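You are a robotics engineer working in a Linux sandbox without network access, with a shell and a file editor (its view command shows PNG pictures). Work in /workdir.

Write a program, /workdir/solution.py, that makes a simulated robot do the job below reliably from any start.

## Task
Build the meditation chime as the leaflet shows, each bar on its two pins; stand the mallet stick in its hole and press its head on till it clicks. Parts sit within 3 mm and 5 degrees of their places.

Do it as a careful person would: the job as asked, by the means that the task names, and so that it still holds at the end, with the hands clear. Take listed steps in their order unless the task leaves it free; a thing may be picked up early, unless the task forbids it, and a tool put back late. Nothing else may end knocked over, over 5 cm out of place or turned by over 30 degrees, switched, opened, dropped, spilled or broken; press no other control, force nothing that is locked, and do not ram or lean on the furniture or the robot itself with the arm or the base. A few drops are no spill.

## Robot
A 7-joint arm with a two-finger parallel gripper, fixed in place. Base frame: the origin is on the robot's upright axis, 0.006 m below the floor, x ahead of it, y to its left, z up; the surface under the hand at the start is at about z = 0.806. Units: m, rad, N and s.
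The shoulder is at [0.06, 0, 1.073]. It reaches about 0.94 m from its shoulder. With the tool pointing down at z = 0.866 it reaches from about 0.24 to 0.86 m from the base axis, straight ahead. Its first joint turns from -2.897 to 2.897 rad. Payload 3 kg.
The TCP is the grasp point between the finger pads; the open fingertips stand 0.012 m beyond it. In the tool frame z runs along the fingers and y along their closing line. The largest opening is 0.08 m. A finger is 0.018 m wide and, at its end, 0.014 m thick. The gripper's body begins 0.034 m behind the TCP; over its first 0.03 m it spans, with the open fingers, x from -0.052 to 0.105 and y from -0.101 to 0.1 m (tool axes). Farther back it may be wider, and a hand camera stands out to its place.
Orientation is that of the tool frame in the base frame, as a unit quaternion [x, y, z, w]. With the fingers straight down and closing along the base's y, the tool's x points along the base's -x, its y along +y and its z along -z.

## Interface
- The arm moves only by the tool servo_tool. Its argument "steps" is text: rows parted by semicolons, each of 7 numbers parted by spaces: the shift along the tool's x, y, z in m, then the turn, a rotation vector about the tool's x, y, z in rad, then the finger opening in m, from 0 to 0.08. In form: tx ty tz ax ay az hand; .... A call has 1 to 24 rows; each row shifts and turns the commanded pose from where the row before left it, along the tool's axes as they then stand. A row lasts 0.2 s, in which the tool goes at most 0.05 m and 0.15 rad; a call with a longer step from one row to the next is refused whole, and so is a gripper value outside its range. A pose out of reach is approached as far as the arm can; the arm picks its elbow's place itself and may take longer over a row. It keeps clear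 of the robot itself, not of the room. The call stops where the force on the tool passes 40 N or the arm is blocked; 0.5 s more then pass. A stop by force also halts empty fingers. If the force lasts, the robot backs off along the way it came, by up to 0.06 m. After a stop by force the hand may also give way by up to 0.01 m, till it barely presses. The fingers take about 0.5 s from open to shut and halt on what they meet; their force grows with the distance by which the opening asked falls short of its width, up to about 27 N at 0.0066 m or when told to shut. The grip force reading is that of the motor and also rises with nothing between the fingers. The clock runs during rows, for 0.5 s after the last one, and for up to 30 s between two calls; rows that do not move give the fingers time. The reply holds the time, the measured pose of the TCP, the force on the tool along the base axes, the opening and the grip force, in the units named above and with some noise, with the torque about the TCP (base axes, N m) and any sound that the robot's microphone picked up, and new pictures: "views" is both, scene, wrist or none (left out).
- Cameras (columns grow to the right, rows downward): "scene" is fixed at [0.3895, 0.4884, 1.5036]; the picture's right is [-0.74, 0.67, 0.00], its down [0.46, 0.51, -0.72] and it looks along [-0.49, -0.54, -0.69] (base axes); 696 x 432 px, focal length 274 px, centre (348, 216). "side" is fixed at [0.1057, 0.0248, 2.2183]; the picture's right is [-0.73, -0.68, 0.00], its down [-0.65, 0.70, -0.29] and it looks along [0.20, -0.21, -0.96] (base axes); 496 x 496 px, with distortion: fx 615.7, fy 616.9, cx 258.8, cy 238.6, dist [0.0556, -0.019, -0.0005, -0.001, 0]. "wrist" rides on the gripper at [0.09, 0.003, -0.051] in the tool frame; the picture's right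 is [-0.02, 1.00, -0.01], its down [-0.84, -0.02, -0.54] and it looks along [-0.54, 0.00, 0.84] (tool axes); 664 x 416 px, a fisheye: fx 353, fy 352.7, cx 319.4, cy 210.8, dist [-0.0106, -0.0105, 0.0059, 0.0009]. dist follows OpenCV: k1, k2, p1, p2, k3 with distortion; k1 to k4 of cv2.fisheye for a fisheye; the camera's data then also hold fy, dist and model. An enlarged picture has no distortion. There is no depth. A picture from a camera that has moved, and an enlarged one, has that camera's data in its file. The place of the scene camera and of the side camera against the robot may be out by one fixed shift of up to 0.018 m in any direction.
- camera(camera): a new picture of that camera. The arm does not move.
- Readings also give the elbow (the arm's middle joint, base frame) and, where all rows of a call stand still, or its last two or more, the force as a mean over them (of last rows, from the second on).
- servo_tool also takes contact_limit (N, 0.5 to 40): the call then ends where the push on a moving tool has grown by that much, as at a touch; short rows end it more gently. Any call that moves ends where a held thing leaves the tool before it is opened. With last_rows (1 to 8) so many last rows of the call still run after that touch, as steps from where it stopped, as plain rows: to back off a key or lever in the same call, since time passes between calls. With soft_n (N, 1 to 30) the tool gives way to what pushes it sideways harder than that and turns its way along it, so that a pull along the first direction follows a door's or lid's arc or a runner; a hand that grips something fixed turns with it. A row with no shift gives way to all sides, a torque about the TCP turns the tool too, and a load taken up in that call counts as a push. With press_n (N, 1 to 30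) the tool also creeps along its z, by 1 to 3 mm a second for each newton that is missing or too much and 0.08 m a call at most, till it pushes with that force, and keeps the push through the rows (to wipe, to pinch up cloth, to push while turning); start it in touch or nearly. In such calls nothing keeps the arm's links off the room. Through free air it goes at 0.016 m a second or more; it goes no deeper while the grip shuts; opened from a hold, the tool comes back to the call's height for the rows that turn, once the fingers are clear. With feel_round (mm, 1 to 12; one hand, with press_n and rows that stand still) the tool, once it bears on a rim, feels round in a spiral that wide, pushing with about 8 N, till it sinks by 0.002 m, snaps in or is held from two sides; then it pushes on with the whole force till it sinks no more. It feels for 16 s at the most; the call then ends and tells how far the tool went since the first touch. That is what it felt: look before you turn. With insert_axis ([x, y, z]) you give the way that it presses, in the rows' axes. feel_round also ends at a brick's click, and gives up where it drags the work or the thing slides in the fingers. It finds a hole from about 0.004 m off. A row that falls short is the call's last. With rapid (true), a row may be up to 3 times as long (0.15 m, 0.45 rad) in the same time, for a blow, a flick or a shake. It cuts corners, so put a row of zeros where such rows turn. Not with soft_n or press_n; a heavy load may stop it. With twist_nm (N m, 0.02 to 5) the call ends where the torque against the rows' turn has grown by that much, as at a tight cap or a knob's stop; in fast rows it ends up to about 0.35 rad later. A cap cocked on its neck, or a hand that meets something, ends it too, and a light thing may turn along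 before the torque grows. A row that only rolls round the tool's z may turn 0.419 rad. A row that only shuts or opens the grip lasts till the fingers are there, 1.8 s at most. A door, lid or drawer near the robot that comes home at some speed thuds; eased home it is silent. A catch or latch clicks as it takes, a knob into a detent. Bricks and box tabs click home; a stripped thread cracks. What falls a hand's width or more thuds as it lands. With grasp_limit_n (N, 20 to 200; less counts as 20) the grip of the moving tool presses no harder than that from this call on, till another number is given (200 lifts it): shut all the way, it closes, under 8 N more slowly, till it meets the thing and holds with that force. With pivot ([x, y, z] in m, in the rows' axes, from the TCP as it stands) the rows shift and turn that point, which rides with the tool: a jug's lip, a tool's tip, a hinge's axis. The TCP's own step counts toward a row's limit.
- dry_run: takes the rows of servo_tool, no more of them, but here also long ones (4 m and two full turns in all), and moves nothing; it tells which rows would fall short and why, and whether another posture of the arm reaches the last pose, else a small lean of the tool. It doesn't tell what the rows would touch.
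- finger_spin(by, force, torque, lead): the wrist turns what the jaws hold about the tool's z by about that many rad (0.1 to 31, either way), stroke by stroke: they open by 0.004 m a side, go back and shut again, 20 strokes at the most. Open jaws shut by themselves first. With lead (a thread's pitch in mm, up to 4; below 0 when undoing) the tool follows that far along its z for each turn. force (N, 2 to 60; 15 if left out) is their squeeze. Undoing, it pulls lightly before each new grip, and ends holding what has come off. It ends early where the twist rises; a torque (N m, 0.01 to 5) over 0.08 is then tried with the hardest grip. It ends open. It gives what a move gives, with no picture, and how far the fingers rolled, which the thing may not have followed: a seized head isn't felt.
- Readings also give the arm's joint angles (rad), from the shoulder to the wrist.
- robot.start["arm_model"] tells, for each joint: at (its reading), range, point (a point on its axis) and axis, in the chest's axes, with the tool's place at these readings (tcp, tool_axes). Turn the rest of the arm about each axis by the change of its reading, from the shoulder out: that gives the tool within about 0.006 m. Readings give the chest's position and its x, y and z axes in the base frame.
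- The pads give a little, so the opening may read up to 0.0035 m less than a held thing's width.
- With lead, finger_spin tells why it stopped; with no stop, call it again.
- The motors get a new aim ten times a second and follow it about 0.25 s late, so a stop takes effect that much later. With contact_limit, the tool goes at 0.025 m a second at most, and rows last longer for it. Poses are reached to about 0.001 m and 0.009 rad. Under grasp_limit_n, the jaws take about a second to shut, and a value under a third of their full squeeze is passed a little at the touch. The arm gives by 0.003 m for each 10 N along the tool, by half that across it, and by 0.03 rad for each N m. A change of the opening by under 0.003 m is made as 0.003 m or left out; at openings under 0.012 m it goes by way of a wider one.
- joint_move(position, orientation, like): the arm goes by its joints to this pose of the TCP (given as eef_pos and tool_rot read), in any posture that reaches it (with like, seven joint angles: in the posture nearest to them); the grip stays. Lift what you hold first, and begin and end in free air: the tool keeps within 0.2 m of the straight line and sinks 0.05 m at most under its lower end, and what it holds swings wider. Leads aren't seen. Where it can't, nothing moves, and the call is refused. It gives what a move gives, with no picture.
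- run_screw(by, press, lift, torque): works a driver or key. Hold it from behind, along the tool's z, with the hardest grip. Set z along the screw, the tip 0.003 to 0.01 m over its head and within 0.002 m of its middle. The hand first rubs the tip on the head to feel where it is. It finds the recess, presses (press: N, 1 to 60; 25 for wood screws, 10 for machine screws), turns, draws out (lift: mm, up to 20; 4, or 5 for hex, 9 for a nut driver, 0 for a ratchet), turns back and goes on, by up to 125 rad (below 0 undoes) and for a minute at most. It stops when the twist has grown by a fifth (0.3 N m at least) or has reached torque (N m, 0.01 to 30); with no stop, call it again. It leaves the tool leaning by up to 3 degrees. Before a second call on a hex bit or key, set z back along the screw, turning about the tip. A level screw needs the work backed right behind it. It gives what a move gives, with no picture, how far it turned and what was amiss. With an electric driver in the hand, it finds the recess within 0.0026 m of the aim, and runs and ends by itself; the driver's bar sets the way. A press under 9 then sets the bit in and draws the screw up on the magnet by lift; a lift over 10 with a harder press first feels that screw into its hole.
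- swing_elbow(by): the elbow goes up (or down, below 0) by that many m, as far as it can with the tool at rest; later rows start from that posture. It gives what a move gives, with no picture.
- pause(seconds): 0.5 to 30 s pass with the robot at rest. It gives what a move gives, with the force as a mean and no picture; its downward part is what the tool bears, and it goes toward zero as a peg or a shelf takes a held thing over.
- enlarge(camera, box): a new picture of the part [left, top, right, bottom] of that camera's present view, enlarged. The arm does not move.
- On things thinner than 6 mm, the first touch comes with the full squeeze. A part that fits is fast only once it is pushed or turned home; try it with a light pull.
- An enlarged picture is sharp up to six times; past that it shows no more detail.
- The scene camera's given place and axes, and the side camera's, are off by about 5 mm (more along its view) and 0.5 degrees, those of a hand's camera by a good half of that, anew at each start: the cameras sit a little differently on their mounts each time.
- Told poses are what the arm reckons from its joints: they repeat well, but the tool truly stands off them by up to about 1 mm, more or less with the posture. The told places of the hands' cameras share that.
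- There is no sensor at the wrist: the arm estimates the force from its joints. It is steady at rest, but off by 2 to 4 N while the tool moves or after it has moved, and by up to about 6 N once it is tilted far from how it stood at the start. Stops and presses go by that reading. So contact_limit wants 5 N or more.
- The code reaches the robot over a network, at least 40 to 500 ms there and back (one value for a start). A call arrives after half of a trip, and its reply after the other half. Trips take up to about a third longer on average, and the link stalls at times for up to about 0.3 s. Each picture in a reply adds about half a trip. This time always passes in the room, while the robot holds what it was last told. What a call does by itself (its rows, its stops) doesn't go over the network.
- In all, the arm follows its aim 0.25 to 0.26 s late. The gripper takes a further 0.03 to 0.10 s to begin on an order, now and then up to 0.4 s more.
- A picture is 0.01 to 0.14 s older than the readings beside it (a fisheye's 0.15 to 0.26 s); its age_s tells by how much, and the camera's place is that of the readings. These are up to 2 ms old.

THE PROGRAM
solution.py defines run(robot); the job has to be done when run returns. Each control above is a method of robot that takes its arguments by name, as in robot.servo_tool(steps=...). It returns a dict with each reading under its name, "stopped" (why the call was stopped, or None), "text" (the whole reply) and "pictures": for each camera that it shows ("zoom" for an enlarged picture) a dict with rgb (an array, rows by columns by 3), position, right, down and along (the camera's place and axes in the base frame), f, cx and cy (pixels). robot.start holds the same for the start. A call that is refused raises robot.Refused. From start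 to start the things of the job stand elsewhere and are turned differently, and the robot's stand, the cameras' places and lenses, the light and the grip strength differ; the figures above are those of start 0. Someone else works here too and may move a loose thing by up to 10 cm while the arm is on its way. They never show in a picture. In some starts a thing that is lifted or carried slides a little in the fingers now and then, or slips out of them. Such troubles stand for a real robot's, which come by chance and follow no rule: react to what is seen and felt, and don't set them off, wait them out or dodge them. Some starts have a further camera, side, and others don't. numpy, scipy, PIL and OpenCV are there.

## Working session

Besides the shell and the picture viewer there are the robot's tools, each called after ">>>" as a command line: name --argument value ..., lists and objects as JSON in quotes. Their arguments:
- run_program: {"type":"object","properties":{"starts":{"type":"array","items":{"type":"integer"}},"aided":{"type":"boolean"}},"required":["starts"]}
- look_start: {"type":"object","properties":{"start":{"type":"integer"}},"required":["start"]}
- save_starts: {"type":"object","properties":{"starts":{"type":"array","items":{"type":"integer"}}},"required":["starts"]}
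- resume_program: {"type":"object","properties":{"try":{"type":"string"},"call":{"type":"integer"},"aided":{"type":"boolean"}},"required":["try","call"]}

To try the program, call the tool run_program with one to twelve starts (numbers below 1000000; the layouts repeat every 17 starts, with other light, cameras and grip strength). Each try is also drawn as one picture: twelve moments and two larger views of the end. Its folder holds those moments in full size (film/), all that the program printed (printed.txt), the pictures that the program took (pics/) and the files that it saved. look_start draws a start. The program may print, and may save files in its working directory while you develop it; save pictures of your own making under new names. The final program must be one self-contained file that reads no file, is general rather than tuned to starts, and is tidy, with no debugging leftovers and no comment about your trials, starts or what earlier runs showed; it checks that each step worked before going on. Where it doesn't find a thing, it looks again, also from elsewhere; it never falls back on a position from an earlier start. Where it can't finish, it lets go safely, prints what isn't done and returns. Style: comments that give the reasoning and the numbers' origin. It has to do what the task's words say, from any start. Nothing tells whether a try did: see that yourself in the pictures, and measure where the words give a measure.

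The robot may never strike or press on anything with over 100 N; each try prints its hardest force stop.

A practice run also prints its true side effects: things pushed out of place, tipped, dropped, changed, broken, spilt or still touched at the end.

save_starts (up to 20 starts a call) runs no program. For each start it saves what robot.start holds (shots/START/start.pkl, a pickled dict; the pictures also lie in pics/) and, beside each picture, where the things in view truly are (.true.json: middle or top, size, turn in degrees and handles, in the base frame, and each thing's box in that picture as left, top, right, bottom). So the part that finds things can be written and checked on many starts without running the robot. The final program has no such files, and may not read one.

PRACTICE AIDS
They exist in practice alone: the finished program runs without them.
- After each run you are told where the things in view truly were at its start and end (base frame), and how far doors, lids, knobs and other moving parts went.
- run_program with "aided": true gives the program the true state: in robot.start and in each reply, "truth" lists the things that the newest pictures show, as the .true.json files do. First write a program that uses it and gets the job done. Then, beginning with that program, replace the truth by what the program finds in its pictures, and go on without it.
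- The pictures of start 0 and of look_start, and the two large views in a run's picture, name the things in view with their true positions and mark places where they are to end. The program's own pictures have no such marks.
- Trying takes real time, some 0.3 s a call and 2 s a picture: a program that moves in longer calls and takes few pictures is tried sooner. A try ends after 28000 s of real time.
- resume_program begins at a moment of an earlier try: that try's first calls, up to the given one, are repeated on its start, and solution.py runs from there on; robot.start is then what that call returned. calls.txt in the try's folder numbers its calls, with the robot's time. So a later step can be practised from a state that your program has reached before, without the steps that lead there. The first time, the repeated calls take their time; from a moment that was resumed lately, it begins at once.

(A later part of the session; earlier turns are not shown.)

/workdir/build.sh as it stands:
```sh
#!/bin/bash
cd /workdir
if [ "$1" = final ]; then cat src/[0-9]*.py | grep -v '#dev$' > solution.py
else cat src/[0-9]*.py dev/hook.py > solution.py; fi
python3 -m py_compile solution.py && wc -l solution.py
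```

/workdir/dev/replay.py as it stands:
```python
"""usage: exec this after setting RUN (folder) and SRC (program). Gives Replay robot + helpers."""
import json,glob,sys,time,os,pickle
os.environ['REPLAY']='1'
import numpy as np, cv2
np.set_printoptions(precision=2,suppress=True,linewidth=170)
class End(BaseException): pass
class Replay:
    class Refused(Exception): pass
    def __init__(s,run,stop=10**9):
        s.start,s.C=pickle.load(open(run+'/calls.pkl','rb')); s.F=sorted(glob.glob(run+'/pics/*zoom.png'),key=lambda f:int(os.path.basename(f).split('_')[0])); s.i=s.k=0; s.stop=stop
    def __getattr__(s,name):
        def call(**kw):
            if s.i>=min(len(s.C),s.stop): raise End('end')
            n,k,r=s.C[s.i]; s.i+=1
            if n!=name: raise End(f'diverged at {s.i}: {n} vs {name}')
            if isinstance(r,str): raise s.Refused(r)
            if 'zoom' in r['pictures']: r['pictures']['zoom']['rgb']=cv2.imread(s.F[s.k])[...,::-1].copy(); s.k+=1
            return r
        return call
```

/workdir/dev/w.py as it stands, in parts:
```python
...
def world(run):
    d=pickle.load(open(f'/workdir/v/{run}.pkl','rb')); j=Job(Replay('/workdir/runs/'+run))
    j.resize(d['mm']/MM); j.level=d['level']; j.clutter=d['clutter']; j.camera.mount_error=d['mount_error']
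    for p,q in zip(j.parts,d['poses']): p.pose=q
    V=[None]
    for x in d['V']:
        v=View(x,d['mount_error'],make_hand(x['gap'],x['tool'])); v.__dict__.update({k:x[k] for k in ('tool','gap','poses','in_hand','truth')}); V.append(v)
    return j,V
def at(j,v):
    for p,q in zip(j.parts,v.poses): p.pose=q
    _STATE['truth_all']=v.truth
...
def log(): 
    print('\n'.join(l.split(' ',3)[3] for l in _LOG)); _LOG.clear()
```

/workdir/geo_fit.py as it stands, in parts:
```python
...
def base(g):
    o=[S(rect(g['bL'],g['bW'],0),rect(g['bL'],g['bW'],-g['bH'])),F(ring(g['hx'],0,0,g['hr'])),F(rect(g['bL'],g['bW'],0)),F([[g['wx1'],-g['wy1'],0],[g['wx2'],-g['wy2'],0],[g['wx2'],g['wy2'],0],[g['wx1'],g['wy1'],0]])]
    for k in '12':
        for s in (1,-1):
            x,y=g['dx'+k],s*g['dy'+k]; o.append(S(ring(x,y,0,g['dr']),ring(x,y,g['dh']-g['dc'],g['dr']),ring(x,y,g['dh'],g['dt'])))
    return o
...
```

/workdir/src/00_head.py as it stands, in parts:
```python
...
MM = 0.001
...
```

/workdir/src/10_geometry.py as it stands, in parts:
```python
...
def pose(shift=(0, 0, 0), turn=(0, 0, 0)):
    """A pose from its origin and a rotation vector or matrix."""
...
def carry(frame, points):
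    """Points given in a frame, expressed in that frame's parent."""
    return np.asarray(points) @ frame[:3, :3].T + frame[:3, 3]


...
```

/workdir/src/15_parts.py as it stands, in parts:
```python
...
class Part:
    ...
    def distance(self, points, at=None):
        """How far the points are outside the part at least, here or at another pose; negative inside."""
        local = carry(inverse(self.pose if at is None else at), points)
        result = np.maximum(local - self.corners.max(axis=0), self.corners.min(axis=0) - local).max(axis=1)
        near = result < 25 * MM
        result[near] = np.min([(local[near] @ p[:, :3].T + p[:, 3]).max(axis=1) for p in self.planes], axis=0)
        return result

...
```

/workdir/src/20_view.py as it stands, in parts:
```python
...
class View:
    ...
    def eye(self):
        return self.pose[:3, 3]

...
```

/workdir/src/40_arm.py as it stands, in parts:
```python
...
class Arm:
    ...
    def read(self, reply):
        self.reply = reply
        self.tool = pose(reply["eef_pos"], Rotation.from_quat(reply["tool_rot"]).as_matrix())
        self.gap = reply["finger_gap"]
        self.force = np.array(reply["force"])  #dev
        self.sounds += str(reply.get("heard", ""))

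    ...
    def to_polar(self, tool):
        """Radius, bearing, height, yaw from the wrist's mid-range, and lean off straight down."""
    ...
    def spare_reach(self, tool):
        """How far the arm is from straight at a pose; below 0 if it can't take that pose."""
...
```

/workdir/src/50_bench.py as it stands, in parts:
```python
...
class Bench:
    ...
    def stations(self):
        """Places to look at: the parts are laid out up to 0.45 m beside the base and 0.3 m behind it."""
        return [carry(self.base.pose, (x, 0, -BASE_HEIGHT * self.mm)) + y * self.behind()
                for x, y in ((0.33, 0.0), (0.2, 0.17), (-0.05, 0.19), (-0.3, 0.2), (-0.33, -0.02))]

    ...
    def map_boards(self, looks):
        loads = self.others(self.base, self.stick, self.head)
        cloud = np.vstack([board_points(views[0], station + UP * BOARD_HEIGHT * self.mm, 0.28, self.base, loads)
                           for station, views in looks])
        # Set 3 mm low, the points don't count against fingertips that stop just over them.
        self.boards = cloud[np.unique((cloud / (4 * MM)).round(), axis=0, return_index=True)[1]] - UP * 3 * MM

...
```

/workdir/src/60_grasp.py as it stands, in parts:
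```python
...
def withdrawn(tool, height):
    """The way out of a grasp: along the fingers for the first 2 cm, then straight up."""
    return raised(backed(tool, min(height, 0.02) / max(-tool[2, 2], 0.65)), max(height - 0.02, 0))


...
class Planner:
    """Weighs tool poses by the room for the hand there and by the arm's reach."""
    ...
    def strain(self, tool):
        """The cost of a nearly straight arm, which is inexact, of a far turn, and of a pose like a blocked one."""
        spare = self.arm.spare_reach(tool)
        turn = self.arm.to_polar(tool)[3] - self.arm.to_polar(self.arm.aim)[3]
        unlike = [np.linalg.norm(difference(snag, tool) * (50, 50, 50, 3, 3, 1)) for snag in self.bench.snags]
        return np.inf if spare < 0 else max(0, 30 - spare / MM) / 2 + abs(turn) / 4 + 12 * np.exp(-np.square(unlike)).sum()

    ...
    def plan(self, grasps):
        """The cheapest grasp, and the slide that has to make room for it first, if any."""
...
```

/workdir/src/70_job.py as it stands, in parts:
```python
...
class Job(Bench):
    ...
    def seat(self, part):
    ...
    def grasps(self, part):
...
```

```bash
cd /workdir && cat src/60_grasp* src/90_run* dev/hook.py dev/t5.py dev/w.py
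```

```text
# ---------------------------------------------------------------------------
# Choosing a grasp. Costs are in points: 1 is about 4 mm off a bar's middle or 2 degrees
# of lean, 12 is a likely touch. The grasps of a part come cheapest first.
# ---------------------------------------------------------------------------

Grasp = collections.namedtuple("Grasp", "cost hold width opening")  # hold: the tool in the part's frame
Slide = collections.namedtuple("Slide", "touch way")                # the tool on the part, and its shift
HOPELESS = 60       # the cost of being some 3 mm inside something


def by_fingertips(tip, yaw, pitch=0.0):
    """The tool pose with the middle between the fingertips at a point."""
    return backed(tool_pose(tip, yaw, pitch), FINGERTIP)


def fingertips(opening, thickness=14.3):
    """The outer corners of the fingertips in the tool frame."""
    return plate(-9, 9, -opening / 2 / MM - thickness, opening / 2 / MM + thickness, 12) * MM


def withdrawn(tool, height):
    """The way out of a grasp: along the fingers for the first 2 cm, then straight up."""
    return raised(backed(tool, min(height, 0.02) / max(-tool[2, 2], 0.65)), max(height - 0.02, 0))


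def off_the_floor(hold, opening, part):
    """The hold, raised till the fingertips just clear what the part lies on."""
    lowest = carry(part.pose @ hold, fingertips(opening))[:, 2].min()
    return pose(part.pose[2, :3] * max(0, part.bottom + 0.7 * MM - lowest)) @ hold


def beam_grasps(part, depth):
    """Across a bar or a bridge, best at the middle, where its weight doesn't turn it."""
    slope = np.arctan2(part.pose[2, 1], part.pose[2, 2])
    quarters = round(slope / (np.pi / 2))
    length, width, height = part.extent[[0, 2, 1] if quarters % 2 else [0, 1, 2]]
    body = pose(part.centre, (-quarters * np.pi / 2, 0, 0))
    # The pads turn a part square only from a small roll; one that leans is also tried level.
    rolls = np.array([0, 1, -1, 2, -2]) * min(height / width, 1) / 6.5
    level = quarters * np.pi / 2 - slope
    rolls = np.r_[rolls, level + rolls[:3]] if abs(level) > rolls.max() else rolls
    # The spare opening, and how far off the middle: a finger may have to pass close to one side.
    plays = ((14, 0), (8, 0), (5, 0), (10, 3), (10, -3), (10, 4), (10, -4))
    options = itertools.product(both_ways(0.125, 0.25, 0.4), (0, np.pi), both_ways(0.15, 0.3, 0.5, 0.75), rolls, plays)
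    costed = [(abs(along) * length / MM / 4 + 30 * abs(pitch) + 45 * abs(roll) + 12 / (play / 2 - abs(aside)),
               along, yaw, pitch, roll, play, aside) for along, yaw, pitch, roll, (play, aside) in options]
    for cost, along, yaw, pitch, roll, play, aside in sorted(costed):
        opening = width + play * MM + abs(roll) * depth
        tip = (along * length, aside * MM, height / 2 - depth - abs(roll) * width / 2)
        hold = off_the_floor(body @ pose(turn=(roll, 0, 0)) @ by_fingertips(tip, yaw, pitch), opening, part)
        bite = height / 2 - carry(inverse(body) @ hold, fingertips(width, 0))[:, 2]
        if min(bite[:2].max(), bite[2:].max()) > depth / 2:
            yield Grasp(cost, hold, width, opening)


def point_grasps(part, point, width, yaws, plays):
    """With a point of the part where the pads' grooves cross, 8 mm from their tips.

    The hand stays nearly level along its closing line and leans by 0.85 rad at most.
    """
    options = itertools.product(yaws, np.arange(-31, 32) * 0.1, plays)
    for cost, yaw, pitch, play in sorted((30 * abs(pitch) + 16 / play, yaw, pitch, play) for yaw, pitch, play in options):
        hold = backed(by_fingertips(point, yaw, pitch), -8 * MM)
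        _, across, down = part.pose[2, :3] @ hold[:3, :3]
        if abs(across) < 0.15 and -down > np.cos(0.85):
            yield Grasp(cost, off_the_floor(hold, width + play * MM, part), width, width + play * MM)


class Planner:
    """Weighs tool poses by the room for the hand there and by the arm's reach."""

    def __init__(self, bench, part):
        self.bench, self.arm, self.part = bench, bench.arm, part
        self.skins = np.vstack([bench.boards] + [other.skin() for other in bench.others(part)])
        self.body = make_hand(0, None, fingers=False)
        self.fingers = functools.lru_cache(None)(lambda opening: make_hand(opening, None, body=False))

    def strain(self, tool):
        """The cost of a nearly straight arm, which is inexact, of a far turn, and of a pose like a blocked one."""
        spare = self.arm.spare_reach(tool)
        turn = self.arm.to_polar(tool)[3] - self.arm.to_polar(self.arm.aim)[3]
        unlike = [np.linalg.norm(difference(snag, tool) * (50, 50, 50, 3, 3, 1)) for snag in self.bench.snags]
        return np.inf if spare < 0 else max(0, 30 - spare / MM) / 2 + abs(turn) / 4 + 12 * np.exp(-np.square(unlike)).sum()

    def cost(self, tool, opening, limit=np.inf):
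        """The strain, and the cost of coming close to things on the way in; counted only up to a limit."""
        cost = self.strain(tool)
        # The bench is known to 2 mm, but unmapped things up to 25 mm high may lie on it.
        lowest = carry(tool, self.body.corners)[:, 2].min()
        cost += np.maximum(0, np.array([25, 5]) - (lowest - self.bench.level) / MM) @ (0.4, 10)
        if cost >= limit:
            return cost
        apart = abs(self.skins[:, 0] - tool[0, 3]), abs(self.skins[:, 1] - tool[1, 3])
        tall = self.skins[(np.maximum(*apart) < 0.17) & (self.skins[:, 2] > lowest - 0.01)]
        close, clutter = self.skins[np.maximum(*apart) < 0.06], self.bench.clutter
        # Modelled parts are known to 1 or 2 mm, the clutter's points to 5 mm or so.
        for piece, points, wanted in ((self.fingers(opening), close, 2), (self.body, tall, 6),
                                      (self.body, clutter, 14), (self.fingers(opening), clutter, 8)):
            if cost < limit:
                gap = min(piece.distance(points, withdrawn(tool, up)).min(initial=1) for up in (0, 0.02, 0.06)) / MM
                cost += max(0, wanted - gap) * 12 / wanted + 12 * max(0, -gap)
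        return cost

    def rubbing(self, at):
        """The cost of the part itself running into things at a pose."""
        return 4 * max(0, -self.part.distance(np.vstack([self.skins, self.bench.clutter]), at).min() / MM)

    def best_grasp(self, at, grasps, least):
        best = None
        for grasp in itertools.takewhile(lambda grasp: grasp.cost < least, grasps):
            tool = at @ grasp.hold
            cost = grasp.cost + self.cost(tool, grasp.opening, least - grasp.cost)
            if cost < least:
                # The last look before the grasp shouldn't be barred by the chime.
                eye = (withdrawn(tool, 0.03) @ self.bench.camera.mount)[:3, 3]
                cost += 6 * any(other.hides(carry(at, [self.part.centre]), eye)[0] for other in self.bench.built)
            if cost < least:
                least, best = cost, grasp
        return least, best

    def best_slide(self, way, least):
        """How to set the shut fingertips on the part to draw it along that way."""
        part, best = self.part, None
        steps = [pose(way * share) for share in np.linspace(0, 1, int(np.linalg.norm(way) / 0.03) + 2)]
        rubbing = max(self.rubbing(step @ part.pose) for step in steps) - self.rubbing(part.pose)
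        # Turned a quarter, the tips wouldn't fit between a bridge's pins.
        yaws = np.arange(0, 6, np.pi / 2 if part in self.bench.bars else np.pi) + heading(part.pose[:3, 0])
        for pitch, aside, yaw in itertools.product(both_ways(0.3), both_ways(4), yaws):
            touch = by_fingertips(part.top + part.pose[:3, 1] * (1, 1, 0) * aside * MM, yaw, pitch)
            cost = rubbing + 20 * abs(pitch) + abs(aside) / 4
            if cost < least and cost + self.cost(touch, 0, least - cost) < least:
                cost += max(self.cost(step @ touch, 0, least - cost) for step in steps)
                if cost < least:
                    least, best = cost, Slide(touch, way)
        return least, best

    def plan(self, grasps):
        """The cheapest grasp, and the slide that has to make room for it first, if any."""
        part, slide = self.part, None
        grasps, spares = itertools.tee(grasps)
        least, best = self.best_grasp(part.pose, grasps, np.inf)
        plain = [grasp for grasp in itertools.takewhile(lambda grasp: grasp.cost < min(least, 30), spares)
                 if np.isclose(grasp.opening - grasp.width, 14 * MM)]
        shifts = itertools.product(both_ways(25, 50, 75, 100, 130), both_ways(6, 10, 15, 25, 40))
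        for effort, along, aside in sorted((6 + abs(along) / 6 + abs(aside) / 4, along, aside) for along, aside in shifts)[1:]:
            way = carry(pose(turn=(0, 0, heading(part.pose[:3, 0]))), (along * MM, aside * MM, 0))
            # The bench ends not far in front of the base.
            if part.turns and effort < least and way @ self.bench.behind() > -30 * MM:
                cost, grasp = self.best_grasp(pose(way) @ part.pose, plain, least - effort)
                extra, found = self.best_slide(way, least - effort - cost) if grasp else (0, None)
                if found:
                    least, best, slide = effort + cost + extra, grasp, found
        if best is None:
            raise Setback(f"the {part.name} is out of reach")
        note("plan", least, best.cost, best.hold[:3, 3] * 1000, best.hold[:3, 2] * 57.3, self.arm.to_polar(part.pose @ best.hold)[3] * 57.3, best.opening * 1000, *(("DRAG", slide.way @ part.pose[:3, :3] * 1000) if slide else ()))  #dev
        return best, slide


def run(robot):
    job = Job(robot)
    try:
        job.build()
        print("The chime is built, and the mallet stands in its hole with its head on.")
    except (Setback, robot.Refused) as setback:
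        missing = [part.name for part in job.parts if part not in job.built]
        print(f"Stopped: {setback}. Not in place: {', '.join(missing) or 'nothing, but the last check is missing'}.")
    finally:
        job.withdraw()

# ---- dev hook ----
import pickle, time, traceback, os
_LOG=[]; _CALLS=[]; _TRUTH={}; _STATE={'n':0,'pic':0,'t':0}
def _fmt(x):
    if isinstance(x,(float,np.floating)): return f'{x:.2f}'
    if isinstance(x,np.ndarray): return '['+' '.join(f'{v:.1f}' for v in x.ravel())+']'
    return str(x)
def note(*a):
    _LOG.append(f"c{_STATE['n']} p{_STATE['pic']} t{_STATE['t']:.0f} "+' '.join(_fmt(x) for x in a))
def truth_error(part):
    T=_STATE.get('truth_all')
    if not T: return ''
    key={'bridge':'pin bridge','stick':'mallet stick','head':'mallet head','base':'chime base'}.get(part.name,'chime bar')
    c=carry(part.pose,(part.corners.min(0)+part.corners.max(0))/2)
    L=[c-t['centre'] for t in T if t['name']==key and 'centre' in t]
    return 'truth err '+_fmt(min(L,key=np.linalg.norm)*1000) if L else ''
class _Spy:
    def __init__(s,robot): s.r=robot; s.start=robot.start; s.Refused=robot.Refused; _STATE['truth_all']=list(robot.start.get('truth',[]))
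    def __getattr__(s,name):
        def call(**kw):
            try: r=getattr(s.r,name)(**kw)
            except s.Refused as e:
                note('REFUSED',name,e); _CALLS.append((name,kw,str(e))); raise
            _STATE['n']+=1; _STATE['t']=r.get('time',_STATE['t'])
            if r.get('pictures'): _STATE['pic']+=1
            if r.get('truth'): _STATE['truth_all']=(list(r['truth'])+_STATE['truth_all'])[:400]
            q=dict(r); q['pictures']={k:{a:b for a,b in v.items() if a!='rgb'} for k,v in (r.get('pictures') or {}).items()}
            _CALLS.append((name,kw,q))
            extra={k:v for k,v in r.items() if k not in ('stopped','text','time','eef_pos','tool_rot','force','moment','finger_gap','finger_force','joint angles','elbow','chest position','chest axes','pictures','truth','taken') and 'mean' not in k and 'joints allow' not in k and 'times;' not in k and 'stopped in' not in k and 'stops so' not in k}
            if (extra and name!='swing_elbow') or (r.get('stopped') and 'as was asked' not in r['stopped']): note('  >',name,r.get('stopped'),extra,r.get('force'),r.get('finger_gap'))
            return r
        return call
_run=run
def run(robot):
    t0=time.process_time()
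    try: _run(_Spy(robot))
    except Exception:
        note(traceback.format_exc()); print(traceback.format_exc()[-120:])
    note('cpu',time.process_time()-t0)
    if not os.environ.get('REPLAY'):
        open('log.txt','w').write('\n'.join(_LOG)+'\n')
        st=dict(robot.start); st['pictures']={k:v for k,v in st['pictures'].items() if k=='wrist'}
        pickle.dump((st,_CALLS),open('calls.pkl','wb'))
exec(open('dev/w.py').read())
import re
for st in (1,3,5,6):
    j,V=world(f'010_start{st}'); at(j,V[23]); j.arm.aim=V[23].tool
    j.map_boards([(s,V[8+3*k:]) for k,s in enumerate(j.stations())]); j.bridges.sort(key=lambda b:np.linalg.norm(b.place-j.base.place)); print('#',st,len(j.boards))
    for p in (*j.bridges,*j.bars,j.stick,j.head):
        t=time.time(); g,s=Planner(j,p).plan(j.grasps(p)); l=_LOG[-1].split(' ',3)[3]
        if float(l.split()[1])>3.5: print(p.name,l,f'{time.time()-t:.1f}s')
        p.pose=j.seat(p); j.built.append(p)
    del V
"""world(run) -> Job (current source) with the saved state, and its views (1-based)"""
exec(open('/workdir/dev/replay.py').read())
for f in sorted(glob.glob('/workdir/src/[0-9]*.py'))+['/workdir/dev/hook.py']: exec(compile(open(f).read(),f,'exec'))
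def world(run):
    d=pickle.load(open(f'/workdir/v/{run}.pkl','rb')); j=Job(Replay('/workdir/runs/'+run))
    j.resize(d['mm']/MM); j.level=d['level']; j.clutter=d['clutter']; j.camera.mount_error=d['mount_error']
    for p,q in zip(j.parts,d['poses']): p.pose=q
    V=[None]
    for x in d['V']:
        v=View(x,d['mount_error'],make_hand(x['gap'],x['tool'])); v.__dict__.update({k:x[k] for k in ('tool','gap','poses','in_hand','truth')}); V.append(v)
    return j,V
def at(j,v):
    for p,q in zip(j.parts,v.poses): p.pose=q
    _STATE['truth_all']=v.truth
def draw(view,parts,others=(),box=None,S=460):
    im=view.rgb[...,::-1].copy(); x,y,w=box or (0,0,len(im)); im=cv2.resize(im[y:y+w,x:x+w],(S,S),interpolation=cv2.INTER_CUBIC if w<S else cv2.INTER_AREA)
    for p in parts:
        if p.pose is None: continue
        P,T,_=visible_outline([p],view,[o for o in (*parts,*others) if o is not p and o.pose is not None])
        if not len(P): continue
        P=carry(p.pose,P); ww=nearest_edges(view,P,T@p.pose[:3,:3].T,0.4*MM,p.tint)[2]
        for q,k in zip((view.project(P)+.5-(x,y))*S/w-.5,ww): cv2.circle(im,(int(q[0]*16),int(q[1]*16)),12,(0,255,0) if k>0.25 else (255,0,255),-1,cv2.LINE_AA,4)
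    return im
def sheet(ims,n,out='/workdir/v/a.png'):
    while len(ims)%n: ims.append(ims[0]*0)
    cv2.imwrite(out,np.vstack([np.hstack(ims[i:i+n]) for i in range(0,len(ims),n)]))
def log(): 
    print('\n'.join(l.split(' ',3)[3] for l in _LOG)); _LOG.clear()
```

```bash
cd /workdir && cat src/70_job*
```

```text
# ---------------------------------------------------------------------------
# The job
# ---------------------------------------------------------------------------

# Where to aim, in mm along the tool's x and y, at each try to seat a part. The second try
# only measures anew. Pegs and holes catch from 1.5 mm off, and the camera knows x least.
NUDGES = ((0, 0), (0, 0), (1.8, 0), (-1.8, 0), (0, 1.5), (0, -1.5), (3.6, 0), (-3.6, 0))
MOST_STEPS = 24     # looks, picks and placings for one part, before it is given up


class Job(Bench):
    def __init__(self, robot):
        super().__init__(robot)
        self.goal = self.arm.tool   # the tool pose that the present step is after
        self.base_moved = False
        self.clearings = {}         # where the bridges lay: level felt to set a part down on
        self.stick_views = []

    # -- where things belong --

    def seat(self, part):
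        if part in self.bridges:
            first, last = np.array(DOWELS) * (1, 2 * self.bridges.index(part) - 1)
            place, yaw = (*(first + last) / 2, BRIDGE_HEIGHT), heading(last - first)
        elif part in self.bars:
            along = FIRST_PIN + PITCH * self.bars.index(part)
            place, yaw = (along, 0, BRIDGE_HEIGHT + FELT_HEIGHT + BAR_THICKNESS), np.pi / 2
        elif part is self.stick:
            place, yaw = (STICK_HOLE, 0, STICK_LENGTH - HOLE_DEPTH), 0
        else:
            return self.stick.pose @ pose(UP * (HEAD_FLAT - SOCKET_DEPTH) * self.mm)
        return self.base.pose @ pose(np.array(place) * self.mm, (0, 0, yaw))

    def overlap(self, part):
        """How far a part slides over its pegs or into its hole."""
        if part.turns:
            return (DOWEL_HEIGHT if part in self.bridges else PIN_HEIGHT - FELT_HEIGHT) * self.mm
        return (HOLE_DEPTH if part is self.stick else SOCKET_DEPTH) * self.mm

    def off_seat(self, part):
        """How far the part's middle is from its place, and by what angle it is out."""
        offset = inverse(self.seat(part)) @ part.pose
        shift = carry(offset, part.centre) - part.centre
        tilt, askew = np.linalg.norm(offset[:2, 2]) * (part is not self.head), offset[1, 0] * bool(part.turns)
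        return shift, np.hypot(tilt, askew)

    def on_seat(self, part, mm=3, degrees=5):
        """By default, within what the task allows."""
        shift, angle = self.off_seat(part)
        mm == 3 and note("on seat?", part.name, shift * 1000, angle * 57.3)  #dev
        return np.linalg.norm(shift) < mm * MM and angle < np.radians(degrees)

    # -- measuring --

    def refit(self, part, views, slack=AS_IT_LAY, **options):
        before = part.pose  #dev
        seen = fit([part], views, self.allowed(part, slack), self.others(part), **options)
        note("refit", part.name, seen, difference(before, part.pose) * 1000, truth_error(part))  #dev
        return seen

    def confirm(self, part, views, **options):
        """Refine a loose part's pose; the newest view mustn't show that it is gone."""
        seen = self.refit(part, views, **options)
        if min(seen, support([part], views[-1:], self.others(part), if_hidden=1.0)) < SEEN:
            self.lose(part)
            raise Setback(f"the {part.name} isn't where it was")

    def confirm_chime(self, views):
        before, others = self.base.pose, self.others(*self.built)
        fit(self.built, views, ON_THE_LEVEL, others)
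        # Close over the base, the load hides and shades much of it.
        seen = support(self.built, views[-1:], others, if_hidden=1.0)
        note("chime", seen, difference(before, self.base.pose) * 1000, truth_error(self.base))  #dev
        if seen < 0.45:
            place_parts(self.built, before)
            self.base_moved = True
            raise Setback("the base isn't where it was")

    def measure_load(self, view):
        """Find where the held part sits in the fingers, in which it may have slid or turned."""
        part, tool = self.held, self.arm.tool
        # The pads' groove centres the stick, which the camera sees too nearly end-on to tell.
        slack = (3, 1, 2, 20, 50, 10) if part.turns else (0.3, 0.3, 3, 30, 30, 1)
        slides = itertools.product(both_ways(0.1, 0.25), (0, 5 * MM), both_ways(*[5 * MM] * bool(part.turns)))
        starts = [tool @ pose((x, 0, z), (0, turn, 0)) @ self.in_hand for turn, z, x in slides][1:]
        starts += [part.turned((roll, 0, 0)) for roll in (0.4, -0.4, np.pi / 2) if part in self.bars]
        seen = self.refit(part, [view], slack)
        if seen < 0.8:
            part.pose = tool @ self.in_hand
            seen = self.refit(part, [view], slack, reach=5, starts=starts)
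        if seen > SEEN:
            self.in_hand = inverse(tool) @ part.pose
        part.pose = tool @ self.in_hand
        note("in hand", self.in_hand[:3, 3] * 1000, self.in_hand[:3, 2] * 1000)  #dev
        return seen > SEEN

    # -- picking up --

    def grasps(self, part):
        round_about = heading(part.pose[2, :2]) + np.arange(24) * np.pi / 12
        if part is self.stick:
            # By the top end, which then shows above the pads and still ends 20 mm short of the palm.
            return point_grasps(part, (0, 0, -18 * MM), 2 * SHAFT_RADIUS * self.mm, round_about[::2], (30, 12))
        if part is self.head:
            return point_grasps(part, (0, 0, 0), 2 * HEAD_RADIUS * self.mm, round_about, (16, 8))
        if part in self.bars:
            # Held deeper, a bar would be off its pins when the fingers stop over its neighbour.
            return beam_grasps(part, 7.3 * self.mm)
        if part.pose[2, 2] > 0.7:
            return beam_grasps(part, 15 * self.mm)
        # On its side, a bridge is taken by its two middle pins: the hand can lean far only about that line.
        return point_grasps(part, UP * 15 * self.mm, (PITCH + 3.8) * self.mm, (np.pi / 2, -np.pi / 2), (10,))

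    def pick(self, part):
        """Take the part and lift it, or only make room for that."""
        self.arm.opening = WIDE
        views = []
        if part is self.stick or self.lost_at[part]:
            views = self.views_round(part)
            self.confirm(part, views, slack=ANYHOW, reach=5, starts=self.leanings(part))
        grasp, _ = Planner(self, part).plan(self.grasps(part))
        self.goal = part.pose @ grasp.hold
        self.travel(self.arm.drawn_in(withdrawn(self.goal, 0.1)))
        views.append(self.camera.view())
        self.confirm(part, views, reach=5)

        grasp, slide = Planner(self, part).plan(self.grasps(part))
        if slide:
            self.slide(*slide)
            part.pose = pose(slide.way) @ part.pose
            return
        self.goal, self.arm.opening = part.pose @ grasp.hold, grasp.opening
        skin = part.skin()
        top = skin[np.linalg.norm(skin[:, :2] - self.goal[:2, 3], axis=1) < 0.03, 2].max()
        depth = top - carry(self.goal, fingertips(grasp.opening))[:, 2].min()
        self.travel(self.arm.drawn_in(withdrawn(self.goal, 0.08)))
        if not self.move(withdrawn(self.goal, depth + 10 * MM), step=0.005, contact_limit=TOUCH):
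            raise Blocked("something is in the hand's way")
        views.append(self.camera.view())
        self.confirm(part, views)
        self.goal = part.pose @ grasp.hold
        self.feel_down(withdrawn(self.goal, depth + 5 * MM))
        self.take(part, grasp)

    def feel_down(self, hover):
        """Go from the hover to the goal; the tips may meet what the part lies on a little early."""
        if self.arm.settle(hover):
            self.arm.shift((self.goal - hover)[:3, 3], step=0.003, contact_limit=TOUCH)
        note("at grasp", difference(self.goal, self.arm.tool) * 1000, self.arm.force, self.arm.gap * 1000)  #dev
        if np.linalg.norm((self.goal - self.arm.tool)[:3, 3]) > 3.5 * MM:
            raise Blocked("something is in the hand's way")

    def take(self, part, grasp):
        self.arm.grip(0)
        note("gripped", self.arm.gap * 1000, grasp.width * 1000, self.arm.reply["finger_force"], self.arm.force)  #dev
        if not -4 * MM < self.arm.gap - grasp.width < 3 * MM:
            self.arm.grip(grasp.opening)
            raise Blocked(f"the fingers missed the {part.name}")
        if part in self.bridges:
            self.clearings.setdefault(part, pose((*part.middle[:2], part.bottom), (0, 0, heading(part.pose[:3, 0]))))
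        self.held, self.in_hand = part, self.squared_up(part)
        # The head may lie close under the end of a bar; the stick has to leave its holder straight.
        way_out = [withdrawn(self.arm.aim, up) if part is self.head else raised(self.arm.aim, up) for up in (0.02, 0.035)]
        self.move(*map(self.arm.drawn_in, way_out), step=0.01)

    def squared_up(self, part):
        """Its pose in the fingers: the closing pads centre a part and turn it parallel to themselves."""
        in_hand = inverse(self.arm.tool) @ part.pose
        axes, closing, grooves = in_hand[:3, :3], np.array([0, 1, 0]), UP * 4 * MM
        if part.turns:
            side = axes[:, abs(axes[1]).argmax()]
            turn = np.cross(side * np.sign(side[1]), closing)
        else:
            turn = np.cross(closing, axes[:, 2]) * axes[1, 2] * (part is self.stick)
        in_hand = pose(grooves, turn) @ pose(-grooves) @ in_hand
        return pose(-carry(in_hand, part.centre) * closing) @ in_hand

    def slide(self, touch, way, force=6):
        """Set the shut fingertips on a part and draw it along under them."""
        self.goal, self.arm.opening = touch, 0
        self.travel(raised(touch, 0.03))
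        touched = not self.move(raised(touch, -8 * MM), step=0.003, contact_limit=TOUCH)
        note("touch", touched, (self.arm.tool - touch)[:3, 3] * 1000, way * 1000)  #dev
        if self.arm.tool[2, 3] > touch[2, 3] + 7 * MM:
            raise Blocked("something is in the hand's way")
        if not touched or force > TOUCH:
            self.arm.press(force, 2)
        self.arm.shift(way, step=0.002, press_n=min(force, TOUCH))
        self.arm.shift(UP * 0.03)
        self.arm.opening = WIDE
        self.move(self.arm.drawn_in(raised(self.arm.aim, 0.07)))

    # -- putting down --

    def spins(self, count):
        return [pose(turn=(0, 0, angle)) for angle in np.linspace(0, 2 * np.pi, count, endpoint=False)]

    def release_height(self, part, opening):
        """A finger doesn't fit between two seated bars, so a bar slides down its pins from there."""
        if part not in self.bars or not set(self.built) & set(self.bars):
            return 0.0
        return 2 * MM - carry(inverse(self.in_hand), fingertips(opening))[:, 2].min()

    def place(self, part):
        """Lower the held part onto its seat and let go; False if it won't go on as it is held."""
        planner, overlap, views = Planner(self, part), self.overlap(part), []
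        opening = self.arm.gap + (5 if part.turns else 16) * MM

        def tool_for(height, spin):
            return self.seat(part) @ pose(UP * height) @ spin @ inverse(self.in_hand)

        def cost(spin):
            # A bar has to be on its pins, past their points, before the fingers open.
            above = self.release_height(part, opening)
            unfit = above > overlap - 2 * MM or part.turns and abs(self.in_hand[1, 1]) < np.cos(0.25)
            return np.inf if unfit else planner.cost(tool_for(above + MM, spin), opening)

        def look():
            views[1:] = [self.camera.view()]
            measured = self.measure_load(views[-1])
            self.confirm_chime(views)
            if part is self.head:
                self.refit(self.stick, views + self.stick_views)
            return measured

        spin = min(self.spins(part.turns or 12), key=cost)
        note("place cost", cost(spin))  #dev
        if cost(spin) > HOPELESS:
            return False
        self.goal = tool_for(0, spin)
        self.travel(self.arm.drawn_in(pose(self.first_look(part)) @ tool_for(overlap, spin)))
        if not look():
            return False
        for nudge in NUDGES:
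            self.move(tool_for(overlap + 0.025, spin), tool_for(overlap + 0.008, spin), step=0.02)
            self.arm.correct_aim()
            if not look() or cost(spin) > HOPELESS:
                return False
            nudge = pose(turn=(0, 0, heading(self.arm.tool[:3, 1]) + np.pi / 2))[:3, :2] @ nudge * MM
            if self.arm.settle(pose(nudge) @ tool_for(overlap + 0.004, spin)):
                above = self.release_height(part, opening)
                self.lower(part, overlap + 0.004 - above)
                if look() and self.is_on(part, above):
                    self.let_go(opening)
                    part.pose = self.seat(part)
                    return True
            self.move(raised(self.arm.aim, overlap), step=0.01)
        return False

    def first_look(self, part):
        """Where the load waits, from over its seat, so that it doesn't hide the pegs."""
        if part in self.bridges:
            return (self.base.place - self.seat(part)[:3, 3]) * (1, 1, 0) + UP * 0.07
        if part in self.bars:
            return UP * 0.035 - 0.025 * self.base.pose[:3, 0]
        return UP * 0.05

    def lower(self, part, distance):
        down = -self.seat(part)[:3, 2]
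        # What can be set right down is lowered till it touches.
        farther = 12 * MM if not part.turns else 2 * MM if distance > self.overlap(part) else 0
        self.arm.sounds = ""
        self.move(pose(down * (distance + farther)) @ self.arm.aim, step=0.002, contact_limit=TOUCH)
        note("lowered", self.off_seat(part)[0] * 1000, self.arm.force)  #dev
        # A push fit takes 5 to 25 N. Only a light push is given while the stick isn't yet in the socket.
        for force in (12, 20, 30, 30) * (part is self.head):
            if not self.has_clicked() and (force == 12 or self.is_on(part)):
                self.arm.press(force, 2, insert_axis=(down @ self.arm.tool[:3, :3]).tolist())
                self.track_load()
                note("head press", force, self.off_seat(part)[0] * 1000, self.arm.force, self.arm.sounds)  #dev

    def has_clicked(self):
        return "snap" in self.arm.sounds or "click" in self.arm.sounds

    def is_on(self, part, above=0.0):
        """Whether the held part has gone over its pegs or into its hole, rather than onto their ends or rim."""
        shift, angle = self.off_seat(part)
        note("is on?", shift * 1000, above * 1000, angle * 57.3)  #dev
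        if part.turns:
            # Caught on the point of one pin, a bar is at least 3 degrees out.
            return np.linalg.norm(shift - UP * above) < 2.5 * MM and abs(part.pose[2, 0]) < np.radians(2)
        return shift[2] < 9.5 * MM and np.linalg.norm(shift[:2]) < 6 * MM and angle < np.radians(8)

    def let_go(self, opening):
        self.held = None
        self.arm.grip(opening)
        at = self.arm.aim
        self.move(withdrawn(at, 0.02), withdrawn(at, 0.035), step=0.015)
        self.arm.opening = WIDE
        self.move(self.arm.drawn_in(withdrawn(at, 0.1)))

    def lay_down(self):
        """Set the load down where the bridges lay, as nearly upright as the hand can turn it there."""
        part, opening = self.held, self.arm.gap + 16 * MM
        planner, options = Planner(self, part), []
        clearings = list(self.clearings.values())
        clearings.insert(0, pose(np.mean(clearings, axis=0)[:3, 3], clearings[0][:3, :3]))
        for clearing, spin in itertools.product(clearings, self.spins(2 if part in self.bridges else 8)):
            polar = self.arm.to_polar(clearing @ spin @ inverse(self.in_hand))
            upright = np.linalg.norm(polar[4:])
            for lean in np.unique(np.minimum(upright, (0, 0.2, 0.3, 0.4, 0.5, 0.6, 0.8))):
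                tool = self.arm.from_polar(np.r_[polar[:4], unit(polar[4:]) * lean])
                part.pose = tool @ self.in_hand
                tool = pose(clearing[:3, 3] - (*part.middle[:2], part.bottom)) @ tool
                cost = planner.cost(tool, opening) + 3 * planner.rubbing(tool @ self.in_hand) - 100 * lean
                options.append((cost + 50 * np.linalg.norm((clearing - clearings[0])[:3, 3]), tool))
        self.goal = min(options, key=lambda option: option[0])[1]
        note("lay down", min(o[0] for o in options), (self.goal @ self.in_hand)[2, :3] * 10)  #dev
        self.travel(raised(self.goal, 0.025))
        self.move(raised(self.goal, -MM), step=0.003, contact_limit=TOUCH)
        self.let_go(opening)

    # -- checking --

    def is_seated(self, part, views):
        """Judge by these views or, if they leave doubt, by closer ones from two sides."""
        expected = part.pose
        if part.turns and self.refit(part, views) > 0.85 and self.on_seat(part):
            return True
        part.pose = expected
        views = self.views_round(part)
        if part is self.stick:
            self.stick_views = views
        hung_up = [raised(at, self.overlap(part) / 2) for at in self.leanings(part)[:8]]
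        self.confirm(part, views, slack=(5, 5, 8, 50, 50, 50), reach=5,
                     starts=[raised(expected, self.overlap(part)), *hung_up])
        return self.on_seat(part)

    def push_home(self, part):
        """Ease a part that hangs on its pegs down with the shut fingertips; the head wants a firm push."""
        planner = Planner(self, part)
        yaws = heading(part.pose[:3, 0]) + np.arange(0, 6, np.pi if part.turns else np.pi / 4)
        touch = min((by_fingertips(part.top, yaw) for yaw in yaws), key=lambda tool: planner.cost(tool, 0))
        way = (self.seat(part)[:3, 3] - part.place) * (1, 1, 0)
        self.slide(touch, way * bool(part.turns), 30 if part is self.head else 10)
        part.pose = self.seat(part)

    # -- the whole --

    def install(self, part):
        """Work on one part, whatever happens to it on the way, till it is seen on its seat."""
        note("=====", part.name)  #dev
        remedies = itertools.cycle([self.pick] if part is self.stick else [self.push_home, self.pick])
        for _ in range(MOST_STEPS):
            try:
                if self.base_moved:
                    self.seek_base()
                    self.base_moved, self.stick_views = False, []
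                if part.pose is None:
                    self.seek(part)
                if self.held and not self.place(part):
                    self.lay_down()
                if not self.on_seat(part, mm=20, degrees=15):
                    self.pick(part)
                elif self.is_seated(part, [self.camera.view()]):
                    if part in self.bridges:
                        part.pose = self.seat(part)     # the dowels hold it closer than the camera measures
                    self.built.append(part)
                    return
                else:
                    next(remedies)(part)
            except (Setback, self.arm.robot.Refused) as setback:
                note("SETBACK", setback)  #dev
                if isinstance(setback, (Blocked, self.arm.robot.Refused)):
                    self.snags.append(self.goal)
                self.arm.move(self.arm.drawn_in(raised(self.arm.aim, 0.04)), step=0.015)
        raise Setback(f"the {part.name} couldn't be fitted")

    def review(self, parts):
        """Look the chime over from two sides, and see again to any of these parts that doesn't sit right."""
        note("===== review")  #dev
        views = [self.camera.view() for turn in (-1.2, 1.2) if self.stand_over(self.base.place, 0.28, turn, 0)]
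        fit(self.built, views, ON_THE_LEVEL, self.others(*self.built))
        doubtful = [part for part in parts if self.refit(part, views) < SEEN or not self.on_seat(part)]
        self.base_moved = len(doubtful) > len(parts) / 2
        for part in doubtful:
            self.built.remove(part)
            self.install(part)

    def build(self):
        self.survey()
        self.bridges.sort(key=lambda bridge: np.inf if bridge.pose is None else np.linalg.norm(bridge.place - self.base.place))
        for part in (*self.bridges, *self.bars, self.stick, self.head):
            self.install(part)
        self.review([*self.bars, self.stick, self.head])

    def withdraw(self):
        """Set down whatever is still held, and take the open hand well clear."""
        with contextlib.suppress(Setback, self.arm.robot.Refused):
            if self.held:
                self.lay_down()
        with contextlib.suppress(Setback, self.arm.robot.Refused):
            self.arm.opening = 0 if self.held else WIDE
            height = max(0, self.level + 0.33 - self.arm.aim[2, 3])
            self.move(self.arm.drawn_in(raised(self.arm.aim, height)))
```

```bash
cd /workdir && ./build.sh && cat > dev/t6.py <<'E'
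exec(open('dev/w.py').read())
def terms(P,tool,opening):
    lowest = carry(tool, P.body.corners)[:, 2].min()
    out=[f'strain {P.strain(tool):.1f} spare {P.arm.spare_reach(tool)*1000:.0f} low {(lowest-P.bench.level)*1000:.0f}']
    for n,piece,points in (('f-skin',P.fingers(opening),P.skins),('b-skin',P.body,P.skins),('b-cl',P.body,P.bench.clutter),('f-cl',P.fingers(opening),P.bench.clutter)):
        out.append(f"{n} {min(piece.distance(points, withdrawn(tool, up)).min(initial=1) for up in (0, 0.02, 0.06))/MM:.1f}")
    return ' '.join(out)
for st,which in ((5,'head'),(6,'b1'),(3,'b1')):
    j,V=world(f'010_start{st}'); at(j,V[23]); j.arm.aim=V[23].tool
    j.map_boards([(s,V[8+3*k:]) for k,s in enumerate(j.stations())]); j.bridges.sort(key=lambda b:np.linalg.norm(b.place-j.base.place)); print('#',st)
    for p in (*j.bridges,*j.bars,j.stick,j.head):
        if p is {'head':j.head,'b1':j.bridges[1]}[which]:
            P=Planner(j,p); g,s=P.plan(j.grasps(p)); log()
            print(np.linalg.norm((p.place-j.arm.shoulder)[:2]), terms(P,(pose(s.way) if s else np.eye(4))@p.pose@g.hold,g.opening))
            if which=='head':
                n=0
                for g in j.grasps(p):
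                    if P.strain(p.pose@g.hold)<99 and n<8 and g.opening>.04: n+=1; print(g.cost, (j.arm.to_polar(p.pose@g.hold)[3]*57.3).round(), terms(P,p.pose@g.hold,g.opening))
        p.pose=j.seat(p); j.built.append(p)
    del V
E
python3 dev/t6.py
```

```text
1750 solution.py
# 5
plan 138.27 23.00 [-1.4 -2.2 5.3] [19.6 31.3 -43.8] 123.68 36.22
0.8803311851840618 strain 11.0 spare 9 low 16 f-skin 54.1 b-skin 25.1 b-cl -6.9 f-cl 8.8
19.000000000000004 124.0 strain 14.5 spare 2 low 24 f-skin 58.2 b-skin 25.1 b-cl -8.4 f-cl 4.8
19.000000000000004 139.0 strain 14.0 spare 3 low 23 f-skin 76.8 b-skin 25.1 b-cl -22.5 f-cl 0.6
19.000000000000004 -56.0 strain 14.6 spare 2 low -7 f-skin 58.2 b-skin 25.1 b-cl -8.4 f-cl 4.8
19.000000000000004 -41.0 strain 13.9 spare 3 low -7 f-skin 76.8 b-skin 18.2 b-cl -22.5 f-cl 0.6
22.000000000000004 -26.0 strain 12.1 spare 6 low -19 f-skin 83.3 b-skin -1.1 b-cl -24.5 f-cl -3.2
22.000000000000004 109.0 strain 14.0 spare 3 low 17 f-skin 57.0 b-skin 24.4 b-cl -18.6 f-cl 9.0
22.000000000000004 124.0 strain 11.0 spare 9 low 16 f-skin 54.1 b-skin 25.1 b-cl -6.9 f-cl 4.8
22.000000000000004 139.0 strain 10.5 spare 10 low 16 f-skin 71.3 b-skin 25.0 b-cl -19.3 f-cl -1.3
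# 6
plan 29.70 8.50 [-0.0 0.6 0.2] [0.0 -8.6 -56.6] 30.05 33.85
0.8187467853914591 strain 12.1 spare 6 low 41 f-skin 2.3 b-skin 25.0 b-cl 3.4 f-cl 21.1
# 3
plan 22.02 16.75 [-33.0 0.6 0.1] [0.0 -8.6 -56.6] 35.27 33.73
0.789731846881338 strain 0.0 spare 40 low 41 f-skin 2.5 b-skin 25.6 b-cl 7.9 f-cl 17.2
```

>>> run_program --starts '[0,1]' --aided true

```text
start 0: the program ran to its end; ended at 3020 s after 1421 calls; force stops 0; side effects: none; picture: runs/012_start0/film.png
truly, at the start (base frame, m): chime base middle [0.324, -0.213, 0.829], turned -134.0 degrees; pin bridge middle [0.457, -0.353, 0.829], turned 43.0 degrees; pin bridge middle [0.477, -0.394, 0.829], turned 46.0 degrees; chime bar middle [0.121, -0.442, 0.828], turned 53.0 degrees; chime bar middle [0.618, 0.123, 0.828], turned -133.0 degrees; chime bar middle [0.562, 0.009, 0.828], turned 41.0 degrees; chime bar middle [0.186, -0.41, 0.828], turned 75.0 degrees; chime bar middle [0.039, -0.541, 0.828], turned -141.0 degrees; chime bar middle [0.097, -0.491, 0.828], turned -136.0 degrees; chime bar middle [0.588, 0.029, 0.828], turned -141.0 degrees; chime bar middle [0.513, -0.062, 0.828], turned 54.0 degrees; mallet stick middle [0.355, -0.484, 0.885], turned -35.0 degrees; mallet head middle [0.636, -0.144, 0.817], turned -89.0 degrees; bar board middle [0.111, -0.473, 0.815], turned -130.0 degrees; add key middle [0.247, -0.614, 0.864], slid to -0.0 (shut 0.0, open 0.002); start key middle [0.221, -0.645, 0.864], slid to -0.0 (shut 0.0, open 0.002)
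truly, at the end (base frame, m): chime base middle [0.324, -0.213, 0.829], turned -134.0 degrees; pin bridge middle [0.308, -0.181, 0.857], turned 50.0 degrees; pin bridge middle [0.357, -0.228, 0.857], turned 43.0 degrees; chime bar middle [0.411, -0.123, 0.864], turned 46.0 degrees; chime bar middle [0.389, -0.146, 0.864], turned -134.0 degrees; chime bar middle [0.367, -0.169, 0.864], turned 46.0 degrees; chime bar middle [0.344, -0.192, 0.864], turned 46.0 degrees; chime bar middle [0.321, -0.215, 0.864], turned -134.0 degrees; chime bar middle [0.299, -0.239, 0.864], turned -134.0 degrees; chime bar middle [0.277, -0.264, 0.864], turned -133.0 degrees; chime bar middle [0.254, -0.286, 0.864], turned 46.0 degrees; mallet stick middle [0.466, -0.374, 0.885], turned -95.0 degrees; mallet head middle [0.636, -0.144, 0.817], turned -89.0 degrees; chime leaflet middle [0.652, -0.482, 0.938], turned -125.0 degrees; bridge board middle [0.48, -0.365, 0.819], turned -136.0 degrees; mat spray trigger middle [0.339, -0.767, 0.986], turned to -0.0 degrees (shut 0.0, open 20.0)
truly, parts that move: add key slides from 0 (shut) to 2 (open) mm: -0 at the start, -0 to -0 on the way, -0 at the end; start key slides from 0 (shut) to 2 (open) mm: -0 at the start, -0 to -0 on the way, -0 at the end; middle bench drawer slides from 0 (shut) to 360 (open) mm: 0 at the start, 0 to 0 on the way, 0 at the end; clear key slides from 0 (shut) to 2 (open) mm: -0 at the start, -0 to -0 on the way, -0 at the end; mat spray trigger turns from 0 (shut) to 20 (open) degrees: -0 at the start, -0 to -0 on the way, -0 at the end
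Stopped: the stick couldn't be fitted. Not in place: stick, head.

start 1: the program ran to its end; ended at 1269 s after 599 calls; force stops 0; side effects: none; picture: runs/012_start1/film.png
truly, at the start (base frame, m): chime base middle [0.387, 0.442, 0.829], turned -43.0 degrees; pin bridge middle [0.525, 0.58, 0.829], turned 130.0 degrees; pin bridge middle [0.556, 0.604, 0.829], turned -52.0 degrees; chime bar middle [0.077, 0.726, 0.825], turned -50.0 degrees; chime bar middle [0.631, 0.212, 0.825], turned 126.0 degrees; chime bar middle [0.176, 0.612, 0.825], turned -42.0 degrees; chime bar middle [0.684, 0.139, 0.825], turned 132.0 degrees; chime bar middle [0.59, 0.305, 0.825], turned 114.0 degrees; chime bar middle [0.127, 0.66, 0.825], turned -58.0 degrees; chime bar middle [0.232, 0.598, 0.825], turned 141.0 degrees; chime bar middle [0.668, 0.191, 0.825], turned 122.0 degrees; mallet stick middle [0.663, 0.461, 0.89], turned -82.0 degrees; mallet head middle [0.363, 0.721, 0.824], turned 47.0 degrees; bar board middle [0.149, 0.658, 0.812], turned -44.0 degrees
truly, at the end (base frame, m): chime base middle [0.387, 0.442, 0.829], turned -43.0 degrees; pin bridge middle [0.352, 0.424, 0.86], turned 140.0 degrees; pin bridge middle [0.404, 0.479, 0.86], turned -46.0 degrees; chime bar middle [0.288, 0.536, 0.867], turned -43.0 degrees; chime bar middle [0.313, 0.512, 0.867], turned 137.0 degrees; chime bar middle [0.338, 0.488, 0.867], turned -43.0 degrees; chime bar middle [0.365, 0.464, 0.867], turned 137.0 degrees; chime bar middle [0.39, 0.439, 0.867], turned 137.0 degrees; chime bar middle [0.416, 0.415, 0.867], turned -44.0 degrees; chime bar middle [0.442, 0.39, 0.867], turned 136.0 degrees; chime bar middle [0.468, 0.365, 0.867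], turned 137.0 degrees; mallet stick middle [0.663, 0.462, 0.89], turned -82.0 degrees; mallet head middle [0.363, 0.721, 0.824], turned 47.0 degrees; bridge board middle [0.53, 0.596, 0.818], turned -45.0 degrees; bar board middle [0.647, 0.205, 0.812], turned -54.0 degrees; add key middle [0.772, 0.33, 0.862], slid to -0.0 (shut 0.0, open 0.002)
truly, parts that move: middle bench drawer slides from 0 (shut) to 360 (open) mm: 0 at the start, 0 to 0 on the way, 0 at the end; add key slides from 0 (shut) to 2 (open) mm: -0 at the start, -0 to -0 on the way, -0 at the end; start key slides from 0 (shut) to 2 (open) mm: -0 at the start, -0 to -0 on the way, -0 at the end; clear key slides from 0 (shut) to 2 (open) mm: -0 at the start, -0 to -0 on the way, -0 at the end
Stopped: the white bar couldn't be fitted. Not in place: white bar, stick, head.
```

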